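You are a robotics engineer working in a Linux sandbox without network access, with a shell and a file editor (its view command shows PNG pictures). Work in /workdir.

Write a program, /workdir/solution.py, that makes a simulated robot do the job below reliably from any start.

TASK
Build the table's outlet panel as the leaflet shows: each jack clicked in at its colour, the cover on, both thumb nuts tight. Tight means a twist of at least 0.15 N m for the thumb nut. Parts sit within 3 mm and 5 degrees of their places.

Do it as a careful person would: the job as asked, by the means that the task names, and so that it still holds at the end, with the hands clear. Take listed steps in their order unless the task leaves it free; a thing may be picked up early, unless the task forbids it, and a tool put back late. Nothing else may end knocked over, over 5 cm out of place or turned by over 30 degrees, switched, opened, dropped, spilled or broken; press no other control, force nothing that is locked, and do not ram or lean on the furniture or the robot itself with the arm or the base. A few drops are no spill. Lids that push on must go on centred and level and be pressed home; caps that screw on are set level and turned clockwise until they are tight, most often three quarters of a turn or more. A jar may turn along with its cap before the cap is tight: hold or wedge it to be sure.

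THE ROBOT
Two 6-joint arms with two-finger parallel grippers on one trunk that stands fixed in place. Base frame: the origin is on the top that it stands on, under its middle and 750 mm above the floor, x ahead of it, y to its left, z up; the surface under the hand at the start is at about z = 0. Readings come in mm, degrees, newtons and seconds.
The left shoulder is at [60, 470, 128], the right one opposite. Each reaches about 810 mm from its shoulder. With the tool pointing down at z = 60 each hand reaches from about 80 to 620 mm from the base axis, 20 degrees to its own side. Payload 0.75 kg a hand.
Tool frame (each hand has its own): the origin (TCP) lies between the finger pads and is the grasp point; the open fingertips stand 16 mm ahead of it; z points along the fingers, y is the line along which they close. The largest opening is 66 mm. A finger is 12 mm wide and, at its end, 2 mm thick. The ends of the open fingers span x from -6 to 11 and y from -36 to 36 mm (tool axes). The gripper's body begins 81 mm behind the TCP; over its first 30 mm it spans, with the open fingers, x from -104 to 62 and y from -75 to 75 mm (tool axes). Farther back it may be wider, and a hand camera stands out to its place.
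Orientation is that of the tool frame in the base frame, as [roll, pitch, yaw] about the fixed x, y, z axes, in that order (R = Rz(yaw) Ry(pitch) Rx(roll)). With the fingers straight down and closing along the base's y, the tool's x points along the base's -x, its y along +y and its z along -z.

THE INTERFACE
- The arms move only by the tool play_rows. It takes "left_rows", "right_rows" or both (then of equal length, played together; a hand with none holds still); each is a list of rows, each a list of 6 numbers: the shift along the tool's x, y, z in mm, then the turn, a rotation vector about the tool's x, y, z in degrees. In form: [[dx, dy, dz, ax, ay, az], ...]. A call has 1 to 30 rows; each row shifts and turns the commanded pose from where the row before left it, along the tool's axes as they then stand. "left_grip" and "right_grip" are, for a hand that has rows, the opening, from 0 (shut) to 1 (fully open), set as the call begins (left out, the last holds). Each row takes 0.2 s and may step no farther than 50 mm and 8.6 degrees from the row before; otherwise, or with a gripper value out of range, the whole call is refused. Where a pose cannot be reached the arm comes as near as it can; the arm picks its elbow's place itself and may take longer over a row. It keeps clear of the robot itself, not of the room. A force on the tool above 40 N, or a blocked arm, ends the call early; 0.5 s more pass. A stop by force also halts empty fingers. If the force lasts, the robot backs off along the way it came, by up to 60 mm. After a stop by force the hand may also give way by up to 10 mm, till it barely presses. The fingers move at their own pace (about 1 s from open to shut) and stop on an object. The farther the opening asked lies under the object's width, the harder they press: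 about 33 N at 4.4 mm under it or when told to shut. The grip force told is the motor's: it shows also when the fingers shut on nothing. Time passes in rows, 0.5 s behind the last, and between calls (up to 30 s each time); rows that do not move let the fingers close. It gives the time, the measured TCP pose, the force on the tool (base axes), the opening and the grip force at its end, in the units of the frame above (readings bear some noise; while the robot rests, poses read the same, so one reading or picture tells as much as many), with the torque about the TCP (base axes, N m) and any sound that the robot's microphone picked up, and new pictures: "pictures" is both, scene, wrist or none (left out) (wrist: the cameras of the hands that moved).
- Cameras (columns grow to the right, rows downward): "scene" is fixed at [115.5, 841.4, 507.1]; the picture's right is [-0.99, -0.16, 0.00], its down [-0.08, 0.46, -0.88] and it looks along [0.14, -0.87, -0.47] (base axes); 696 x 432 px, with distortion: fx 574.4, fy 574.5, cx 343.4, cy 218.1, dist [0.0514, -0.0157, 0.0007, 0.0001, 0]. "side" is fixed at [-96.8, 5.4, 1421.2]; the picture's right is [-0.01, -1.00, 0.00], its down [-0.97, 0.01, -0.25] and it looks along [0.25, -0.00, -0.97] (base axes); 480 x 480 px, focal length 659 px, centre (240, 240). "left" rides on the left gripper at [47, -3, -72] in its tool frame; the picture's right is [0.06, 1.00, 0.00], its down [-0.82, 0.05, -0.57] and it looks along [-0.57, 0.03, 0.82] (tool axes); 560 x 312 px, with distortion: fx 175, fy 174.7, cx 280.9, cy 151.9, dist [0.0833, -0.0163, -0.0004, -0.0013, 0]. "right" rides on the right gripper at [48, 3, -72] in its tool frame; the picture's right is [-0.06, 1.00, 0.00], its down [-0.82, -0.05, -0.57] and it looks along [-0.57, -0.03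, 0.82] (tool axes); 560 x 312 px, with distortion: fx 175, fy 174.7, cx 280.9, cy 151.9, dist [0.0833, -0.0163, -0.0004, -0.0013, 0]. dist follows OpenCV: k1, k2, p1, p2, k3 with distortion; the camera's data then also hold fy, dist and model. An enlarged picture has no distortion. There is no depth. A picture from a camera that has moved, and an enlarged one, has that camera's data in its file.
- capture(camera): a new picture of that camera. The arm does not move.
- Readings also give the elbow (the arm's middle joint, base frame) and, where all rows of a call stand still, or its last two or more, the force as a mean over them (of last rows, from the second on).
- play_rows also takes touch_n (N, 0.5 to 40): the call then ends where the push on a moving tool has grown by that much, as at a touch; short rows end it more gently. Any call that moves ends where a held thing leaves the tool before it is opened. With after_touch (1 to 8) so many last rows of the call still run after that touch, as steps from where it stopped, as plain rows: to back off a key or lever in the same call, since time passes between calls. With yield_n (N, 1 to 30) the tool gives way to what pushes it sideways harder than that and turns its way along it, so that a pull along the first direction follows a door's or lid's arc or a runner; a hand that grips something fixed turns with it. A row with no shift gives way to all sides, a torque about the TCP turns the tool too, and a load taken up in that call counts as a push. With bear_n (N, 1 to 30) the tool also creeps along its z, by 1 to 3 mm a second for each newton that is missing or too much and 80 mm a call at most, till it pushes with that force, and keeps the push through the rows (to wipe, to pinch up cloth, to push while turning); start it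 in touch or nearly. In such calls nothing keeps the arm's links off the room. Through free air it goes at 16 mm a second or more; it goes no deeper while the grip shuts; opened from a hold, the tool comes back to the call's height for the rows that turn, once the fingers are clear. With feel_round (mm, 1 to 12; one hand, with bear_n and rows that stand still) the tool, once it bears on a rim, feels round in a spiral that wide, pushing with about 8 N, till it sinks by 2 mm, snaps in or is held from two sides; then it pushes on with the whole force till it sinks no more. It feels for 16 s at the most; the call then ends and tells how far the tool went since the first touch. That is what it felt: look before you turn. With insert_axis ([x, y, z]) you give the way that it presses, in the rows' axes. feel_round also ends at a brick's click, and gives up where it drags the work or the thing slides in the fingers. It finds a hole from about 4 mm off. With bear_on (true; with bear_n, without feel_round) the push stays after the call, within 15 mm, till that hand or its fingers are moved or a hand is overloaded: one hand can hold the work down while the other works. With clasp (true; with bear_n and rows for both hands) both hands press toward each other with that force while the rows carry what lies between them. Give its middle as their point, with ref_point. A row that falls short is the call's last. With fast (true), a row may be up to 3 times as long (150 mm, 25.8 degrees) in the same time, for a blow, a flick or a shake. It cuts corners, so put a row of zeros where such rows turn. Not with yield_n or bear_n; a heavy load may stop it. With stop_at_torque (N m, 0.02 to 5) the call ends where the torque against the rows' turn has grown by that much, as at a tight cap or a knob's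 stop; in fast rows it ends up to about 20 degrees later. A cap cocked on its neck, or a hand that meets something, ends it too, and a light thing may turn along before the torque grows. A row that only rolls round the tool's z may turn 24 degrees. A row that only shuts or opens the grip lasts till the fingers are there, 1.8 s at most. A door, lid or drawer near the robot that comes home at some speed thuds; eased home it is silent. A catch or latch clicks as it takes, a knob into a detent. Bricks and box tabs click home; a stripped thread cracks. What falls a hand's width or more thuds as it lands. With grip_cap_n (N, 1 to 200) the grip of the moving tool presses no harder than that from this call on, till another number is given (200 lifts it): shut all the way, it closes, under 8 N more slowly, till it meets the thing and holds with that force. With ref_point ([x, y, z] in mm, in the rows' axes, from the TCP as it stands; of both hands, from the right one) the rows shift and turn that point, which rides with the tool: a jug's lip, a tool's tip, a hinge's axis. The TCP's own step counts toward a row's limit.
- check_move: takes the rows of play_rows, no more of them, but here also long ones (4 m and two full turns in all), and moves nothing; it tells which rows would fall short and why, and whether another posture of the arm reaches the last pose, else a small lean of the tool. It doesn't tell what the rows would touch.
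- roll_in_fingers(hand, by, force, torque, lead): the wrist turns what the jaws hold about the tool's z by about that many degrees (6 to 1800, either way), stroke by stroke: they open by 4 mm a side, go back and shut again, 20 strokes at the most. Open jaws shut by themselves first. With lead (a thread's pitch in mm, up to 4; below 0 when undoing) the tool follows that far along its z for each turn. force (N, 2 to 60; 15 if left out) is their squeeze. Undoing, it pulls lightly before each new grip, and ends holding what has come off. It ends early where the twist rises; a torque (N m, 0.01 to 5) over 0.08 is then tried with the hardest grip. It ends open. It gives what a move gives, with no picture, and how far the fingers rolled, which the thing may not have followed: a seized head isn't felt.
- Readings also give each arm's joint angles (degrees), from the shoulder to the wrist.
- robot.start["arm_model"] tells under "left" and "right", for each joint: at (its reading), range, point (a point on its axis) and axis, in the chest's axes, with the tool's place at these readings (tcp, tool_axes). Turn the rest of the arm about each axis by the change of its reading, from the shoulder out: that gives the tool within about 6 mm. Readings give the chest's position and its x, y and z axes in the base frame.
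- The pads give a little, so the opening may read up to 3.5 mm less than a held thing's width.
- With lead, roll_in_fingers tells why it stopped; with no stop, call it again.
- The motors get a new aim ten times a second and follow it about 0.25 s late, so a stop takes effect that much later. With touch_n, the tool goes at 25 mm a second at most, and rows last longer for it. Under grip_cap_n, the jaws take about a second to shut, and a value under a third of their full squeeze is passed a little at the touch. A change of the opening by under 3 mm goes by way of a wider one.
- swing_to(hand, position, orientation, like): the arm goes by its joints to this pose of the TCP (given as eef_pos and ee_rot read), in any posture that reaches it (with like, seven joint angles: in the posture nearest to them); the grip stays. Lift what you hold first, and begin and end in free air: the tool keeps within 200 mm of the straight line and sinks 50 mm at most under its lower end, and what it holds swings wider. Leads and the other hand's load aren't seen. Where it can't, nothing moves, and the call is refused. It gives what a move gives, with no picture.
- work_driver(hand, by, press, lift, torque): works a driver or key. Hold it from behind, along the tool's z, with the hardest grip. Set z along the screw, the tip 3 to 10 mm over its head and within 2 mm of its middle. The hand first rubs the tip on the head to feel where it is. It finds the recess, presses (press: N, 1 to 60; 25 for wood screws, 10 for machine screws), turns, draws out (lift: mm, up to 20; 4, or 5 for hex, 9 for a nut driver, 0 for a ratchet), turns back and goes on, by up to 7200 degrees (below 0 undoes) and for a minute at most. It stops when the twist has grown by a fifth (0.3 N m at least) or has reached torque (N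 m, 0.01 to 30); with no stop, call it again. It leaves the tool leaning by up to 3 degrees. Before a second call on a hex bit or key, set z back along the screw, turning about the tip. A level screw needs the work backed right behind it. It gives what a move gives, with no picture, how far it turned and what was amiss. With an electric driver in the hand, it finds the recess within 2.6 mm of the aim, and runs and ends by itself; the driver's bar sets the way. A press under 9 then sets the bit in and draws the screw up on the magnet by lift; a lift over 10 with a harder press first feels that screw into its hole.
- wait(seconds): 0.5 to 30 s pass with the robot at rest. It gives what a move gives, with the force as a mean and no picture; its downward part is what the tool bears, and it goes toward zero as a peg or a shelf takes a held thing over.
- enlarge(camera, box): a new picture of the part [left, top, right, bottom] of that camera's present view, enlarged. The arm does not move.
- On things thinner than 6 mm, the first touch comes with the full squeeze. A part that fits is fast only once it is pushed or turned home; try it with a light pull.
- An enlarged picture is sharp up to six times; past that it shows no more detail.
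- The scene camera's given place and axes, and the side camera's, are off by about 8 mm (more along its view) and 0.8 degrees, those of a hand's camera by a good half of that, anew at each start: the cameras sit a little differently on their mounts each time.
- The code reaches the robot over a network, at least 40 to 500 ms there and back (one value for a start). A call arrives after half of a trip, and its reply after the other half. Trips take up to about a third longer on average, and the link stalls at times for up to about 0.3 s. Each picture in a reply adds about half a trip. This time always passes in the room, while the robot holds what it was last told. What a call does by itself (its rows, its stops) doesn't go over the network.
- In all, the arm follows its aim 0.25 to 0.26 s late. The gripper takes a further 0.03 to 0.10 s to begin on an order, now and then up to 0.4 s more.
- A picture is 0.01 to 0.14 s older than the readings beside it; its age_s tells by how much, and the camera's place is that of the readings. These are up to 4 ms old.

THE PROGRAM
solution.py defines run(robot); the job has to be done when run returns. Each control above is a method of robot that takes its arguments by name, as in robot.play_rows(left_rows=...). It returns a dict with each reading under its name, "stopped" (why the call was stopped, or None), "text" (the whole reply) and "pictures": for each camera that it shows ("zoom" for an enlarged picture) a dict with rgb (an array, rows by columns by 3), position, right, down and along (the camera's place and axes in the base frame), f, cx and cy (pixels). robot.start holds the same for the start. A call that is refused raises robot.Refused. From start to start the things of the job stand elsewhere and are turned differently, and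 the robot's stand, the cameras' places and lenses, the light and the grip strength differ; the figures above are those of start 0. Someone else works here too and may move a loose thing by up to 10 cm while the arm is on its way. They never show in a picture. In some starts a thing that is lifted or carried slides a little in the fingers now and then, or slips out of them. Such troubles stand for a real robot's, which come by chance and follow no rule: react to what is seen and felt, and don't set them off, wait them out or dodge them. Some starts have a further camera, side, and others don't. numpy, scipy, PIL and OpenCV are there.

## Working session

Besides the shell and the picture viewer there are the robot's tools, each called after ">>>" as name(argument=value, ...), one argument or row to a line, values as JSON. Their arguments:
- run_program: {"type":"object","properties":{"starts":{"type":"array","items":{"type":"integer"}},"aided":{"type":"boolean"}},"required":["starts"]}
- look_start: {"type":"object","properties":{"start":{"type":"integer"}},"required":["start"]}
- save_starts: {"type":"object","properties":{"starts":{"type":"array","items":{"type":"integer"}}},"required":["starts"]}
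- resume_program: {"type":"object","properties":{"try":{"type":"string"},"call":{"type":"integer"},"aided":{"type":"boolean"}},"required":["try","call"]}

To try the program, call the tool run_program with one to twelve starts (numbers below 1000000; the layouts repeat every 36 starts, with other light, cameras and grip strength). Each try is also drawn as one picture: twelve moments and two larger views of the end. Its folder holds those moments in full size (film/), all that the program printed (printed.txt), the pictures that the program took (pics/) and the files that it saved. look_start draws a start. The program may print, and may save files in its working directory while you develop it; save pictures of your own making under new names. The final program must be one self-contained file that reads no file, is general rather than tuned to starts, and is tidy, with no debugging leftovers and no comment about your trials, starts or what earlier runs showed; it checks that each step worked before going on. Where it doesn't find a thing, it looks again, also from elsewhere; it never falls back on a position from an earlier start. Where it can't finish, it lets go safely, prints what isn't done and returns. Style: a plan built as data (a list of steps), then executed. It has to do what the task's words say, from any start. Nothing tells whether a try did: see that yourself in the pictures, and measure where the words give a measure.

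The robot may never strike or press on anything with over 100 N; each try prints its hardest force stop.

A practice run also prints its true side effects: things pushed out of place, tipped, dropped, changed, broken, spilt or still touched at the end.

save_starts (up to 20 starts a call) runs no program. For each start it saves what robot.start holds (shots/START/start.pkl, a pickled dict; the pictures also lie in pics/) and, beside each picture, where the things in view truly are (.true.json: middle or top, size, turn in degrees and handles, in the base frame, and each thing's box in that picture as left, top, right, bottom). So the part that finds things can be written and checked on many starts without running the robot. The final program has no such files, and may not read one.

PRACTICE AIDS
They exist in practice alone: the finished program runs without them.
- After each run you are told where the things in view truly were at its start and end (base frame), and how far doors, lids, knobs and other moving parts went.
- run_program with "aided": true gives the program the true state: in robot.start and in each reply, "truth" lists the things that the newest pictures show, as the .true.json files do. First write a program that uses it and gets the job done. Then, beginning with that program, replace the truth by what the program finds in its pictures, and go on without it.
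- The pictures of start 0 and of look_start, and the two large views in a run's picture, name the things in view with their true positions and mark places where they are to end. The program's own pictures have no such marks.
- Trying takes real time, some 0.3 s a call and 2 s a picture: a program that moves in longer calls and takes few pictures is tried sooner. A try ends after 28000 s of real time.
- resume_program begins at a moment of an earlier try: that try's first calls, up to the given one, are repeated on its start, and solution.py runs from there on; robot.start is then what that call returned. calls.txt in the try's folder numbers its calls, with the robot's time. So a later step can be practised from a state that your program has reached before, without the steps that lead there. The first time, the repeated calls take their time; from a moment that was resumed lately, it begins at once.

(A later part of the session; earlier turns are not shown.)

```bash
cd /workdir; wc -l src/*; cat dev/final.sh dev/build.sh; cat dev/sub.py; cat dev/e25.py; cat dev/e20.py
```

```text
    78 src/a_geom.py
   182 src/b_models.py
   207 src/c_fit.py
    55 src/d_kin.py
   268 src/e_arm.py
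   129 src/f_calib.py
   223 src/g_find.py
   134 src/gg_fall.py
   146 src/h_plan.py
   240 src/i_look.py
   276 src/j_work.py
   417 src/k_fit.py
    38 src/z_plan.py
  2393 total
#!/bin/bash
cd /workdir; python3 - <<'P'
import glob,re,ast
parts=[open(f).read().rstrip('\n') for f in sorted(glob.glob('src/[a-z]*_*.py'))]
s='\n'.join(l for l in '\n\n\n'.join(parts).split('\n') if not re.match(r'\s*note\(',l))+'\n'
compile(s,'s','exec'); assert not re.search(r'\bnote\(|traceback|pickle|open\(|truth',s)
open('solution.py','w').write(s); print(len(s.split('\n')),'lines; longest',max(map(len,s.split('\n'))))
P
date
#!/bin/bash
cd /workdir; python3 - "$@" <<'P'
import glob,sys
parts=[open(f).read().rstrip('\n') for f in sorted(glob.glob('src/[a-z]*_*.py'))+['dev/logger.py']+['dev/'+a for a in sys.argv[1:]]]
s='import os\nos.environ["OMP_NUM_THREADS"]=os.environ["OPENBLAS_NUM_THREADS"]="1"\n'+'\n\n\n'.join(parts)+'\n'
compile(s,'s','exec'); open('solution.py','w').write(s)
P
date
SUB={s:[0] for s in (30,33,60,61,62)}
SUB.update({35:[0,1,2],32:[15,17]})
DROP={}
PER_STEP=500; LIMIT=14; PROFILE=[]
_sk=Fitter.sinks
def _sinks(b,goal,gates):
    if b.held.name=='barrier' and b.tries<2 and start_no()>=60:
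        goal=goal@pose((0,(3,-3)[start_no()%2],0)); b.busy.settle_on(raised(goal@b.hold,17),24)
        b.busy.move(raised(goal@b.hold,-4),3); note('FORCED',step_of(b.offset(goal)),b.grasp.width)
        return True
    return _sk(b,goal,gates)
Fitter.sinks=_sinks
_pf=Fitter.part_for
def _part(b,name,place):
    if name=='nut' and start_no()==32 and not hasattr(b,'hid'):
        b.hid=1
        for t in b.things:
            if t.name=='nut': t.name='blank'
    return _pf(b,name,place)
Fitter.part_for=_part
# drops injected: DROP={start:[step indices]}
_hover=Handler.hover; ARM=[False]; DONE=set(); CUR=[None]; RNG=np.random.default_rng(int(time.time())+start_no())
def _h(self,T,height):
    if CUR[0] in DROP.get(start_no(),()) and CUR[0] not in DONE and (height!=14 or RNG.random()<0.3): ARM[0]=self.grasp.width
    try: return _hover(self,T,height)
    finally: ARM[0]=False
Handler.hover=_h
_co2=Fitter.carry_out
def _c2(b,*step):
    CUR[0]=PLAN.index(Step(*step)); _co2(b,*step)
Fitter.carry_out=_c2
_ga=Proxy.__getattr__
def _g(s,name):
    f=_ga(s,name)
    if name!='play_rows': return f
    def g(**k):
        hand='left' if 'left_rows' in k else 'right'; rows=k[hand+'_rows']
        if not ARM[0] or (len(rows)<5 and RNG.random()<0.9): return f(**k)
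        w=ARM[0]; ARM[0]=False; DONE.add(CUR[0]); n=int(RNG.integers(0,len(rows)))
        if n: f(**{hand+'_rows':rows[:n]})
        f(**{hand+'_rows':(rows[n:]+[[0.0]*6]*3)[:3],hand+'_grip':min(1,(w+12)/66)})
        r=f(**{hand+'_rows':[[0.0]*6],hand+'_grip':0.0}); note('DROPPED',CUR[0],n,len(rows),r[hand+'_eef_pos'])
        return {**r,'stopped':'the thing left the tool (injected)'}
    return g
Proxy.__getattr__=_g
_run=run; _co=Fitter.carry_out; CAP=[10**9,0]; T0=time.time()
class Cap(Exception): pass
_ga0=Proxy.__getattr__
def _capped(s,name):
    if s.n>CAP[0] or (CAP[0]<10**9 and time.time()-T0>LIMIT*60): CAP[0]=10**9; raise Cap('cap')
    return _ga0(s,name)
Proxy.__getattr__=_capped
def _carry(b,*step):
    i=PLAN.index(Step(*step))
    if i==0: dump(b,'cal')
    if i in SUB.get(start_no(),range(18)):
        CAP[0]=PX[0].n+PER_STEP
        try: _co(b,*step)
        except (Cap,Trouble) as t:
            CAP[0]=10**9; print('GAVE UP',i,t); note('GAVEUP',i,t); CAP[1]+=1
            if CAP[1]>2 or time.time()-T0>LIMIT*60: raise
            b.withdraw()
        CAP[0]=10**9; dump(b,i)
Fitter.carry_out=_carry
def run(robot):
    import resource
    robot=Proxy(robot); t0=time.time()
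    import cProfile; pr=cProfile.Profile(time.process_time) if start_no() in PROFILE else None
    try: pr.runcall(_run,robot) if pr else _run(robot)
    finally:
        if pr: pr.dump_stats('prof.out')
        print('t',robot.t,round(time.time()-t0),round(time.process_time()),resource.getrusage(0).ru_maxrss//1000,'MB'); save()
```

```bash
cd /workdir; cat src/i_look.py
```

```text
# ---------------------------------------------------------------- keeping track of the table

# The spots that the cameras look at, as rings round a shoulder: (radius, bearings outward from straight ahead).
SURVEYS = (((170, (80, 30, -20, -80)), (300, (-83, -48, -13, 22)), (430, (17, -8, -33, -58, -80)), (560, (-66, -43, -20, 3))),
           ((140, (110, 55, -50, -105)), (240, (-100, -65, -30, 5, 45)), (365, (28, 0, -24, -46, -69, -92)),
            (495, (-88, -70, -50, -31, -10, 12))))


class Bench:
    """The arms, and what is known of the things on the table."""

    def __init__(self, robot):
        self.robot, self.leaflet = robot, Leaflet()
        self.arms = [Arm(robot, hand, self.leaflet) for hand in ("left", "right")]
        self.calibration = Calibration(self.arms)
        self.things, self.chassis, self.busy, self.maps, self.tries = [], None, None, [], 0

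    def use(self, arm):
        """Sends the other arm out of the way."""
        if self.busy is not arm:
            self.arms[arm is self.arms[0]].park()
        self.busy = arm

    def calibrate(self):
        for arm in self.arms[::-1]:
            self.use(arm)
            arm.sync()
            self.calibration.first_look(arm)
            self.calibration.tour(arm)
        self.chassis = Thing("chassis", self.calibration.chassis)
        self.leaflet.narrow_down(self.chassis.T, [])

    def room(self, without=None):
        return Room([t for t in self.things if t is not without], self.chassis.T, self.arms)

    def around(self, view, *without):
        """The things that may hide others in this view."""
        near = [t for t in self.things + [self.chassis] if t not in without]
        return [(t.shape, t.T) for t in near if t.shape.size[0] > 100 or
                np.all(abs(view.pixels(t.middle) - view.centre) < view.centre + 100)]

    def nearest_arm(self, point):
        return min(self.arms, key=lambda arm: arm.bearing(point)[1] - 60 * (arm is self.busy))

    def look_at(self, point, distance, arm=None, heading=None, slant=0, box=WIDE_BOX):
        arm = arm or self.nearest_arm(point)
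        self.use(arm)
        q = arm.facing(np.asarray(point, float), distance, heading, slant)
        if q is None:
            return None
        arm.travel(q, opening=FULL_OPENING, may_fall_short=True)
        view = arm.picture(box)
        self.maps += [Roughness(view)] * (distance >= 300 and box is WIDE_BOX)
        return view

    def survey(self, rings):
        views = []
        for arm in sorted(self.arms, key=lambda a: a is not self.busy):
            outward = np.sign(arm.kin.shoulder[1])
            spots = [arm.kin.shoulder[:2] + r * about_z(outward * a)[:2, 0] for r, bearings in rings for a in bearings]
            views += [self.look_at((x, y, 20), 340, arm) for x, y in spots if y < 475]
        return [view for view in views if view]

    def in_reach(self, point):
        return 95 < min(arm.bearing(point)[1] for arm in self.arms) < 750 and point[0] > -60 and point[1] < 520

    def may_be(self, thing, lost=None):
        """Tells whether a loose thing could be there; one that is askew may lie on the panel or the cover."""
        known = [t for t in self.things + [self.chassis] if t is not lost and t.near(thing)]
        bearing = [t for t in known if thing.askew and (t.fitted or t.shape.size[0] > 100)]
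        if not self.in_reach(thing.middle) or any(thing.overlaps(t) for t in known if t not in bearing):
            return False
        return thing.rests_on(bearing) if thing.askew else -8 < corners_of(thing.shape, thing.T)[:, 2].min() < 15

    def look_closer(self, thing, may_lie, allowed):
        """The thing as a closer view shows it."""
        view = self.look_at(thing.middle, 200, slant=20) if thing.name != "cover" else None
        if view is None:
            return thing
        anew = find_parts([view], {thing.name: (1, may_lie)}, lambda t: thing.overlaps(t) and allowed(t))
        return max([examine(view, thing.name, thing.T, 3, 4)] + anew[:1], key=lambda t: t.score + 0.05 * t.upright)

    def identify(self, views, wanted, lost=None):
        """The wanted things that the views show on the table, with a closer look at the doubtful."""
        allowed, seen = lambda t: self.may_be(t, lost), []
        for thing in find_parts(views, wanted, allowed):
            (count, may_lie), alike = wanted[thing.name], [t for t in seen if t.name == thing.name]
            enough = sum(t.score > max(0.62, min(thing.score + 0.15, 0.74)) for t in alike) >= count
            if not enough and len(alike) < count + 2:
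                seen.append(thing if thing.score > 0.74 and thing.upright else self.look_closer(thing, may_lie, allowed))
                note("cand", thing.name, thing.middle, "%.2f %.2f" % (thing.score, seen[-1].score), round(lean_of(seen[-1].T)))
        chosen = []
        for thing in sorted(seen, key=lambda t: -t.score):
            if (thing.score > max(0.62 - 0.03 * self.tries, 0.5) and not any(thing.overlaps(t) for t in chosen)
                    and sum(t.name == thing.name for t in chosen) < wanted[thing.name][0]):
                chosen.append(thing)
        return chosen

    def identify_fallen(self, views, lost):
        """The lost thing, turned any way, at the likeliest places in the views, each looked at from three sides."""
        def around(view):
            return self.around(view, lost)

        def evidence(views):
            return [Evidence(view, lost.shape, around(view)) for view in views]

        if lost.name == "cover":
            return [cover for cover in fallen_covers(views, levelled(lost.T), around) if self.may_be(cover, lost)]
        prism, far, seen = Prism(lost.name), evidence(views), []
        places = likely_places(far, lost.name, lambda point: self.in_reach(point) and self.leaflet.clear_of(point))
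        for rough, body in sorted((tumble(far, prism, place) for place in places), key=lambda result: -result[0]):
            near = body[:3, 3]
            if rough < 0.4 or len(seen) == 3 or any(t.score > 0.75 or norm(t.middle - near) < prism.size.mean() for t in seen):
                continue
            arm = self.nearest_arm(near)
            aside = 65 * about_z(arm.bearing(near)[0])[:, 1]
            close = [self.look_at(near + side * aside, 200, arm, slant=20 * (side == 0)) for side in (0, -1, 1)]
            close = [view for view in close if view] or views
            score, body = tumble(evidence(close), prism, near)
            seen.append(as_it_lies(close, lost.name, body, around))
            note("fallen", lost.name, seen[-1].middle, "%.2f %.2f %.2f" % (rough, score, seen[-1].score), round(lean_of(seen[-1].T)), self.may_be(seen[-1], lost))
            seen[-1].score = np.sqrt(np.clip(score, 0, 1) * seen[-1].score) * (1 if self.may_be(seen[-1], lost) else 0.8)
        return seen

    def find_all(self, names):
        """Surveys the table until as many things of each name are known as are listed, or all spots were looked at."""
        for rings in SURVEYS:
            counts = {name: names.count(name) - sum(t.name == name for t in self.things) for name in SHAPES}
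            wanted = {name: (count, "jack" in name) for name, count in counts.items() if count > 0}
            for thing in self.identify(self.survey(rings), wanted) if wanted else ():
                thing.ends_known = thing.upright
                self.things.append(thing)
        self.leaflet.narrow_down(self.chassis.T, self.things)

    def find_again(self, thing):
        """Looks for a thing round where it was, then all over the table: each time resting flat, then in any posture."""
        def look_round(*shifts):
            views = [self.look_at((*(thing.middle[:2] + shift), 20), 300, slant=10) for shift in shifts if thing in self.things]
            return [view for view in views if view]

        def rounds():
            near = look_round((0, 0), (-50, 30))
            yield self.identify(near, wanted, thing) if near else []
            wider = look_round((80, 0), (-40, 100), (-40, -100))
            yield self.identify(near + wider, wanted, thing) if wider else []
            yield self.identify_fallen(near + wider, thing) if near + wider else []
            all_over = self.survey(SURVEYS[self.tries % 2])
            yield self.identify(all_over, wanted, thing)
            yield self.identify_fallen(all_over, thing) if thing.name != "cover" else []

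        wanted, best = {thing.name: (1, thing.name != "cover")}, Thing(thing.name, thing.T)
        for seen, enough in zip(rounds(), (0.76, 0.74, 0.66, 0.66, 0)):
            best = max([best] + seen, key=lambda t: t.score)
            if best.score > enough:
                break
        if best.score < 0.5:
            raise Trouble(f"the {thing.name} was not found")
        at_rest = squared(thing.shape, best.T)
        off = step_of(inv(at_rest) @ best.T)
        thing.askew = best.askew and (thing.name == "cover" or norm(off[3:]) > 8 or norm(off[:3]) > 5)
        thing.T, thing.fitted, thing.ends_known = at_rest if best.askew and not thing.askew else best.T, False, thing.askew

    def close_view(self, thing, out):
        """A view of the thing from close by, from the side that out points to, or None."""
        for arm in sorted(self.arms, key=lambda a: a.bearing(thing.middle)[1]):
            heading = np.degrees(np.arctan2(-out[1], -out[0]))
            T = pose((*(thing.middle + out)[:2], max(thing.middle[2] + 55, 80)), down(heading))
            if arm.reaches(arm.joints_for(T)):
                self.use(arm)
                if arm.may_go(T):
                    arm.travel(arm.joints_for(T), opening=FULL_OPENING)
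                    view = arm.picture()
                    self.expect(view, thing, 4, 4)
                    return view
        return None

    def tell_ends(self, thing):
        """Turns the thing's pose round if a close view shows its foot where its top was taken to be."""
        shape, lying = thing.shape, 45 < lean_of(thing.T) < 135
        for side in (0, 1) if lying or thing.name == "end block" else ():
            view = self.close_view(thing, (45 * thing.T[:3, 2] if lying else 12 * thing.T[:3, 0]) * (1 - 2 * side))
            if view is None:
                continue
            ends = [examine(view, thing.name, T, 1, 1, self.around(view, thing)) for T in (thing.T, end_for_end(shape, thing.T))]
            shown = side if lying else int(thing.overturned)
            if not lying:
                T = ends[shown].T
                is_top = fit(view, COUNTERSINK, T, spread_of((0.4, 0.4, 0.05), 0.01), [(shape, T)], 0)[1] < 0.8
            elif bears_marks(shape) and thing.name not in ("nut", "end block"):
                is_top = min(unevenness(view, shape, raised(ends[shown].T, z)) for z in (-1, 0, 1)) > 0.11
            else:
                is_top = ends[shown].score > ends[1 - shown].score
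            note("ENDS", thing.name, side, is_top, ends[0].score * 100, ends[1].score * 100)
            thing.T = ends[shown if is_top else 1 - shown].T
            break
        thing.ends_known = True

    def panel(self, without=None):
        """The chassis and all that is fitted to it, as one shape."""
        parts = [self.chassis] + [thing for thing in self.things if thing.fitted and thing is not without]
        return Shape([(apply(inv(self.chassis.T) @ thing.T, corners), colour, disc) for thing in parts
                      for corners, colour, disc in zip(thing.shape.corners, thing.shape.colour, thing.shape.disc)], 1.5)

    def find_panel(self):
        """Looks for the chassis again, as it may have been moved."""
        for shift in ((0, 0), (-60, -60), (-60, 60), (60, 0)):
            view = self.look_at((*(self.chassis.T[:2, 3] + shift), 0), 300, heading=0, box=FAR_BOX)
            if view is not None:
                fits = [fit(view, self.panel(), levelled(rough), spread_of((3, 3, 1), (0.3, 0.3, 1)), searches=3)
                        for rough in (self.chassis.T, chassis_by_strips(view)) if rough is not None]
                T, found, _ = max(fits, key=lambda result: result[1])
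                note("panel", ["%.2f" % f[1] for f in fits], step_of(inv(self.chassis.T) @ T))
                if found > 0.55:
                    return self.shift_panel(levelled(T))
        raise Trouble("the chassis was not found")

    def relocate(self, view, thing, shift, angle, least=0.45):
        """Corrects a resting thing's pose from a view; tells whether the view showed it there."""
        seen = examine(view, thing.name, thing.T, shift, angle, self.around(view, thing), 3 if shift > 2 else 2, 0.25,
                       lean=angle + 0.6 if thing.askew else 0.5)
        note("reloc", thing.name, "%.2f" % seen.score, step_of(inv(thing.T) @ seen.T))
        if seen.score > least:
            thing.T = seen.T
        return seen.score > least

    def expect(self, view, thing, shift, angle):
        if view is None or not self.relocate(view, thing, shift, angle):
            raise Trouble(f"the {thing.name} is not where it was expected")

    def shift_panel(self, T):
        """Takes a new pose of the chassis for all that is fitted to it."""
        change = T @ inv(self.chassis.T)
        for thing in self.things:
            thing.T = change @ thing.T if thing.fitted else thing.T
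        self.chassis.T = T

    def clutter(self, points):
        """How strong the edges are that the survey showed at these points on the table."""
        seen = [roughness.at(points) for roughness in self.maps]
        return min((np.percentile(values, 90) for values in seen if np.isfinite(values).all()), default=0.05)
```

```bash
cd /workdir; cat src/j_work.py
```

```text
# ---------------------------------------------------------------- handling the parts

FIRM_HOLD = (0.5, 0.25, 0.6, 0.4, 0.4, 0.3)
SLIP_LAG = 45.0


def in_part(spread, hold):
    """A spread given in the tool's axes, about the fingertips, as one in the held part's axes."""
    return spread_of(spread[:3], spread[3:], apply(hold, (FINGER_X, 0, FINGER_TIP - 4)), hold[:3, :3])


class Handler(Bench):
    """Takes parts up and moves them. hold is the tool's pose in the held part's frame."""

    def __init__(self, robot):
        super().__init__(robot)
        self.held = self.grasp = self.gripped = self.hold = self.taken_from = None
        self.dice, self.asked, self.blocked = np.random.default_rng(0), {}, []

    def come_over(self, thing, grasp, height, spread, level=None):
        """Centres the open fingers above the thing; level is the height of what it stands on, where that is known."""
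        arm = grasp.arm
        if arm.cramped(thing.T):
            arm.hold_still(3, opening=grasp.opening)
        for _ in range(4):
            arm.settle_on(raised(thing.T @ grasp.hold, height), 20, opening=grasp.opening)
            view = arm.picture()
            self.expect(view, thing, *spread)
            if level is not None:
                top = thing.shape.size[2]
                thing.T[:3, 3] = view.on_plane(view.pixels(apply(thing.T, (0, 0, top))), level + top) - top * thing.T[:3, 2]
            miss = inv(raised(thing.T @ grasp.hold, height)) @ arm.tool
            note("over", step_of(miss))
            if norm(miss[:2, 3]) < (1.5 if level is None else 0.7) and norm(turn_of(miss[:3, :3])) < 2:
                break

    def touch_down(self, thing, grasp):
        """The height of what the thing stands on, felt with the open fingers."""
        arm = grasp.arm
        for depth in (1, 4, 7):
            T = raised(thing.T @ grasp.hold, -depth)
            arm.must(arm.move(T, 4))
            if arm.tool[2, 3] > T[2, 3] + 3:
                break
        level = apply(arm.tool, (FINGER_X, 0, FINGER_TIP))[2]
        note("level", level, thing.T[2, 3], arm.reply[arm.hand + "_force"])
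        if level > TRAY_FLOOR + 3.5:
            raise Trouble(f"the fingers met something beside the {thing.name}")
        return level

    def pick(self, thing, grasp):
        arm, top = grasp.arm, corners_of(thing.shape, thing.T)[:, 2].max()
        rough, fine = (4, 3), (1.5, 1)
        if thing.name == "cover":
            end = min((apply(thing.T, (x, 0, top)) for x in (-150, 150)), key=lambda p: arm.bearing(p)[1])
            self.expect(self.look_at(end, 190, arm), thing, 4, 1)
            rough, fine = (1, 0.5), (0.5, 0.3)
        self.use(arm)
        over = top + 8 - apply(thing.T @ grasp.hold, (FINGER_X, 0, FINGER_TIP))[2]
        arm.travel(arm.joints_for(raised(thing.T @ grasp.hold, over + 43)), opening=grasp.opening + 20, may_fall_short=True)
        self.expect(arm.picture(WIDE_BOX), thing, *rough)
        self.come_over(thing, grasp, over, fine)
        if thing.name == "nut" and thing.upright and grasp.square and not thing.askew and thing.T[2, 3] < 12:
            self.come_over(thing, grasp, over, fine, self.touch_down(thing, grasp))
        stopped = arm.move(thing.T @ grasp.hold, 5)
        self.blocked += [arm.tool] * bool(stopped)
        arm.must(stopped)
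        arm.hold_still(1, opening=0)
        arm.hold_still(2)
        off = step_of(inv(thing.T @ grasp.hold) @ arm.tool)
        note("shut", arm.opening, grasp.width, off)
        if thing.askew or not grasp.square:
            grasp = grasp._replace(width=max(arm.opening + 1, thing.shape.size.min()))
        if abs(arm.opening + 1 - grasp.width) > 3.5:
            raise Trouble(f"the fingers did not close on the {thing.name}")
        self.held, self.grasp, self.taken_from, thing.askew = thing, grasp, thing.T, False
        self.gripped = self.hold = grasp.hold @ step(off * (1, 0, 1, 0, 1, 0))

    def hover(self, T, height):
        """Carries the held thing over T, and finds from two pictures how it sits in the fingers."""
        arm, thing = self.grasp.arm, self.held
        depth = self.hold[2, 3] if thing.upright else 30
        arm.travel(arm.joints_for(raised(T @ self.hold, height + 32)), TRAVEL_HEIGHT + depth + 5)
        far = arm.picture()
        arm.settle_on(raised(T @ self.hold, height), 20)
        near = arm.picture()
        found = self.feel_hold(near.together_with(far), may_have_slid=True)
        return far, near, found

    def feel_hold(self, view, may_have_slid=False):
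        """Updates the hold from a view; returns how well that shows the thing."""
        arm, thing = self.grasp.arm, self.held
        prior, slide = arm.tool @ inv(self.gripped), KINDS[thing.name].slide
        T, found, _ = fit(view, thing.shape, prior, in_part(np.minimum(FIRM_HOLD, slide), self.gripped), searches=0)
        if may_have_slid:
            slid, better, _ = fit(view, thing.shape, prior, in_part(slide, self.gripped), searches=3)
            note("  wide", "%.2f %.2f" % (found, better), step_of(inv(prior) @ slid))
            if better > found + 0.02:
                T, found, self.gripped = slid, better, inv(slid) @ arm.tool
        if found > 0.5:
            self.hold, thing.T = inv(T) @ arm.tool, T
        note("  hold", "%.2f" % found, step_of(inv(self.gripped) @ self.hold))
        return found

    def let_go(self, play=7):
        arm, thing = self.grasp.arm, self.held
        thing.T, self.held = thing.T if thing.fitted else arm.tool @ inv(self.hold), None
        arm.ease()
        arm.hold_still(3, opening=self.grasp.width + play)
        arm.must(arm.lift())

    def set_down(self, T):
        arm, thing = self.grasp.arm, self.held
        self.hover(T, 14)
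        arm.must(arm.move(raised(T @ self.hold, -4), 3))
        note("set", step_of(inv(T) @ arm.tool @ inv(self.hold)))
        self.let_go(14)
        thing.T = pose((*thing.T[:2, 3], T[2, 3]), T[:3, :3])

    def spots(self, thing):
        """Clear places on the table, those first that both arms reach well."""
        room = self.room(thing)
        ring = np.array([(r * np.cos(a), r * np.sin(a), 4) for r in (0, 15) for a in np.arange(0, 6, 1.0)])
        disc = np.array([(x, y, 2) for x in range(-32, 33, 3) for y in range(-32, 33, 3) if np.hypot(x, y) < 33])
        spots = []
        for x in range(110, 500, 20):
            for y in range(-200, 201, 20):
                gap = min(room.gap(ring + (x, y, 0) + (0, 0, 12)), self.leaflet.foot - x - 30)
                if gap > 25 and room.gap(ring + (x, y, 0)) > 9:
                    reach = max(arm.bearing((x, y))[1] for arm in self.arms)
                    spots.append((reach - 2 * min(gap, 34) + max(0, 170 - np.hypot(x, y)), x, y))
        for _, x, y in sorted(spots):
            if self.clutter(disc + (x, y, 0)) < 0.02:
                yield x, y

    def permits(self, grasp, place):
        """Whether the robot would let the hand come down on a thing at this place."""
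        T = place @ grasp.hold
        question = (grasp.arm, T.round(1).tobytes(), round(grasp.opening))
        if grasp.arm.cramped(T) and question not in self.asked:
            self.use(grasp.arm)
            self.asked[question] = grasp.arm.keeps_clear(T, (80, 55, 30, -2), grasp.opening)
        return self.asked.get(question, True)

    def best_from(self, T, choices, goals, room):
        return best_route(choices, goals, room, lambda grasp: self.permits(grasp, T))

    def choices(self, thing, room, fitting):
        """The unblocked grasps of a resting thing: low ones avoid rims, and after a failure their order is shuffled."""
        found = []
        for grasp in grasps(self.arms, thing, thing.T, room, fitting):
            T = thing.T @ grasp.hold
            if any(norm(T[:2, 3] - B[:2, 3]) < 15 and abs(T[:3, 1] @ B[:3, 1]) > 0.9 for B in self.blocked):
                continue
            tips = apply(T, [(FINGER_X + x, side * (grasp.opening / 2 + y), FINGER_TIP)
                             for x, y, side in product((-4, 0, 4), (0, 2, 4), (-1, 1))])
            rims = 150 * self.clutter(tips) if tips[:, 2].mean() < TRAY_FLOOR + 6 else 0
            found.append(grasp._replace(cost=grasp.cost + rims + self.dice.uniform(0, 8) * self.tries))
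        return [grasp._replace(cost=grasp.cost - 4 * self.tries) for grasp in sorted(found, key=lambda grasp: grasp.cost)]

    def stops(self, thing, T, x, y):
        """The poses at this spot that are a quarter turn nearer to upright than T, or upright as well."""
        ways = [rest for rest, _ in rests(thing.name, True)][1:3] if lean_of(T) > 135 else [np.eye(4)]
        return [flat(x, y, 0, yaw) @ way for yaw, way in product(range(0, 360, 30), ways)]

    def onward(self, thing, stop, goals, room):
        """The cost of going on from a stop: to a goal if the thing stands upright there, else by tipping it."""
        if lean_of(stop) < 30:
            return best_route(grasps(self.arms, thing, stop, room, True), goals, room)[0]
        tipped = self.stops(thing, stop, *Thing(thing.name, stop).middle[:2])
        return lean_of(stop) / 90 * (45 + best_route(grasps(self.arms, thing, stop, room, False), tipped, room)[0])

    def way_out(self, thing, room):
        """The (cost, grasp, place) by which a thing is dragged out from an arm's foot, or in from far off."""
        bearing, distance = min((arm.bearing(thing.middle) for arm in self.arms), key=lambda polar: polar[1])
        stroke = -60 if distance > FAR_OFF else 45
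        places = [pose(stroke * about_z(bearing + aside)[:, 0]) @ thing.T for aside in (0, 25, -25, 50, -50)]
        places = [T for T in places if room.gap(corners_of(thing.shape, raised(T, 3))) > 3]
        places.sort(key=lambda T: self.clutter(apply(T, thing.shape.points) * (1, 1, 0)) > 0.03)
        return self.best_from(thing.T, skew_grasps(self.arms, thing, room), places[:1], room)

    def route(self, thing, goals, moves):
        """The next (grasp, place, whether that is one of the goals) on the way of a thing that was moved so often."""
        room, best = self.room(thing), (np.inf, None, None, False)
        if thing.upright and (thing.name == "cover" or not thing.askew):
            best = self.best_from(thing.T, self.choices(thing, room, True), goals, room) + (True,)
        if best[0] < {"barrier": 130, "cover": 1e6}.get(thing.name, 45):
            return best[1:]
        choices = (thing.name == "nut" and thing.upright and self.choices(thing, room, True)) or self.choices(thing, room, False)
        as_it_rests, unsure = inv(underside(thing.shape, thing.T)), thing.askew and not thing.upright
        for count, (x, y) in zip(range(24 * bool(choices)), self.spots(thing)):
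            stops = [(15 + 100 * unsure, stop) for stop in self.stops(thing, thing.T, x, y)]
            stops += [(15 + 30 * moves, flat(x, y, 0, yaw) @ as_it_rests) for yaw in range(0, 360, 30) if not thing.upright]
            for toll, stop in stops:
                if best_route(choices, [stop], room)[0] + toll + lean_of(stop) / 2 < best[0]:
                    cost, grasp, _ = self.best_from(thing.T, choices, [stop], room)
                    cost += toll + self.onward(thing, stop, goals, room) if grasp else 0
                    best = (cost, grasp, stop, False) if cost < best[0] else best
            if (best[0] < 70 and not best[3]) or (count >= 5 and best[1]):
                break
        return best[1:] if best[1] else self.way_out(thing, room)[1:] + (False,)

    def make_room(self, thing):
        """Moves the loose thing that stands nearest to this one out of the way."""
        def gap(other):
            return norm(apply(other.T, other.shape.points)[:, :2] - thing.middle[:2]).min()

        for other in sorted((t for t in self.things if t is not thing and not t.fitted and gap(t) < 55), key=gap):
            room = self.room(other)
            if other.name == "cover":
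                stops = [flat(x, y, 0, yaw_of(other.T) + yaw)
                         for x, y, yaw in product(range(150, 320, 15), (-60, 0, 60), (0, -12, 12))]
                feet = [apply(stop, other.shape.points[::3]) * (1, 1, 0) + (0, 0, 12) for stop in stops]
                stops = [stop for _, stop in sorted(((self.clutter(foot[::9]), stop) for stop, foot in zip(stops, feet)
                         if room.gap(foot) > 8 and norm(foot - thing.middle).min() > 50), key=lambda pair: pair[0])][:6]
            else:
                way = inv(underside(other.shape, other.T))
                stops = [flat(x, y, 0, yaw) @ way for x, y in islice(self.spots(other), 6) for yaw in range(0, 360, 45)]
            _, grasp, stop = self.best_from(other.T, self.choices(other, room, other.upright), stops, room)
            note("ROOM", other.name, gap(other), grasp is not None)
            if grasp:
                self.pick(other, grasp)
                grasp.arm.must(grasp.arm.lift())
                return self.set_down(stop)
        raise Trouble(f"there is no way to take the {thing.name}")

    def fetch(self, thing, base, seat):
        """Takes the thing up in the way that suits its seat; returns the seat as turned."""
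        for moves in range(8):
            self.shift_panel(levelled(self.chassis.T))
            if not thing.ends_known:
                self.tell_ends(thing)
            lay, was_askew = not thing.upright, thing.askew
            grasp, goal, last = self.route(thing, [base.T @ seat @ flat(0, 0, 0, a) for a in KINDS[thing.name].turns], moves)
            if grasp is None:
                self.blocked = []
                self.make_room(thing)
                self.find_again(thing)
                continue
            note("ROUTE", thing.name, grasp.arm.hand, round(lean_of(thing.T @ grasp.hold) - 180), grasp.width, round(grasp.cost), last, goal[:2, 3], "lean", round(lean_of(thing.T)), round(lean_of(goal)), "" if grasp.square else "SKEW")
            self.pick(thing, grasp)
            if grasp.square:
                grasp.arm.must(grasp.arm.lift())
                if last:
                    return inv(base.T) @ goal
                self.set_down(goal)
            else:
                grasp.arm.must(grasp.arm.move(pose(goal[:3, 3] - self.taken_from[:3, 3]) @ grasp.arm.tool_at(grasp.arm.wish), 4))
                self.let_go(14)
            if not grasp.square or was_askew or (lay and thing.upright):
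                self.find_again(thing)
        raise Trouble(f"the {thing.name} could not be brought within reach")

    def free_hand(self):
        """Puts down what the working hand still holds, and lifts the hand clear."""
        arm, thing = self.busy, self.held
        arm.hold_still(2)
        arm.lose_aim()
        loose = thing and not thing.fitted
        if loose:
            thing.T = arm.tool @ inv(self.hold)
        if loose and arm.opening > self.grasp.width / 2:
            arm.must(arm.lift())
            room, grasp = self.room(thing), self.grasp._replace(hold=self.hold, cost=0)
            ways = (np.eye(4), inv(underside(thing.shape, self.taken_from)))
            stops = [flat(x, y, 0, yaw) @ way
                     for (x, y), yaw, way in product(islice(self.spots(thing), 4), range(0, 360, 45), ways)]
            stop = None if thing.name == "cover" else best_route([grasp], stops, room)[2]
            self.set_down(self.taken_from if stop is None else stop)
        else:
            if loose and thing.name != "cover":
                back = (self.taken_from - thing.T)[:3, 3] * (1, 1, 0)
                thing.T = pose(back * SLIP_LAG / max(norm(back), SLIP_LAG)) @ thing.T
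            self.held = None
            arm.hold_still(3, opening=arm.opening + 7)
            arm.must(arm.lift())
```

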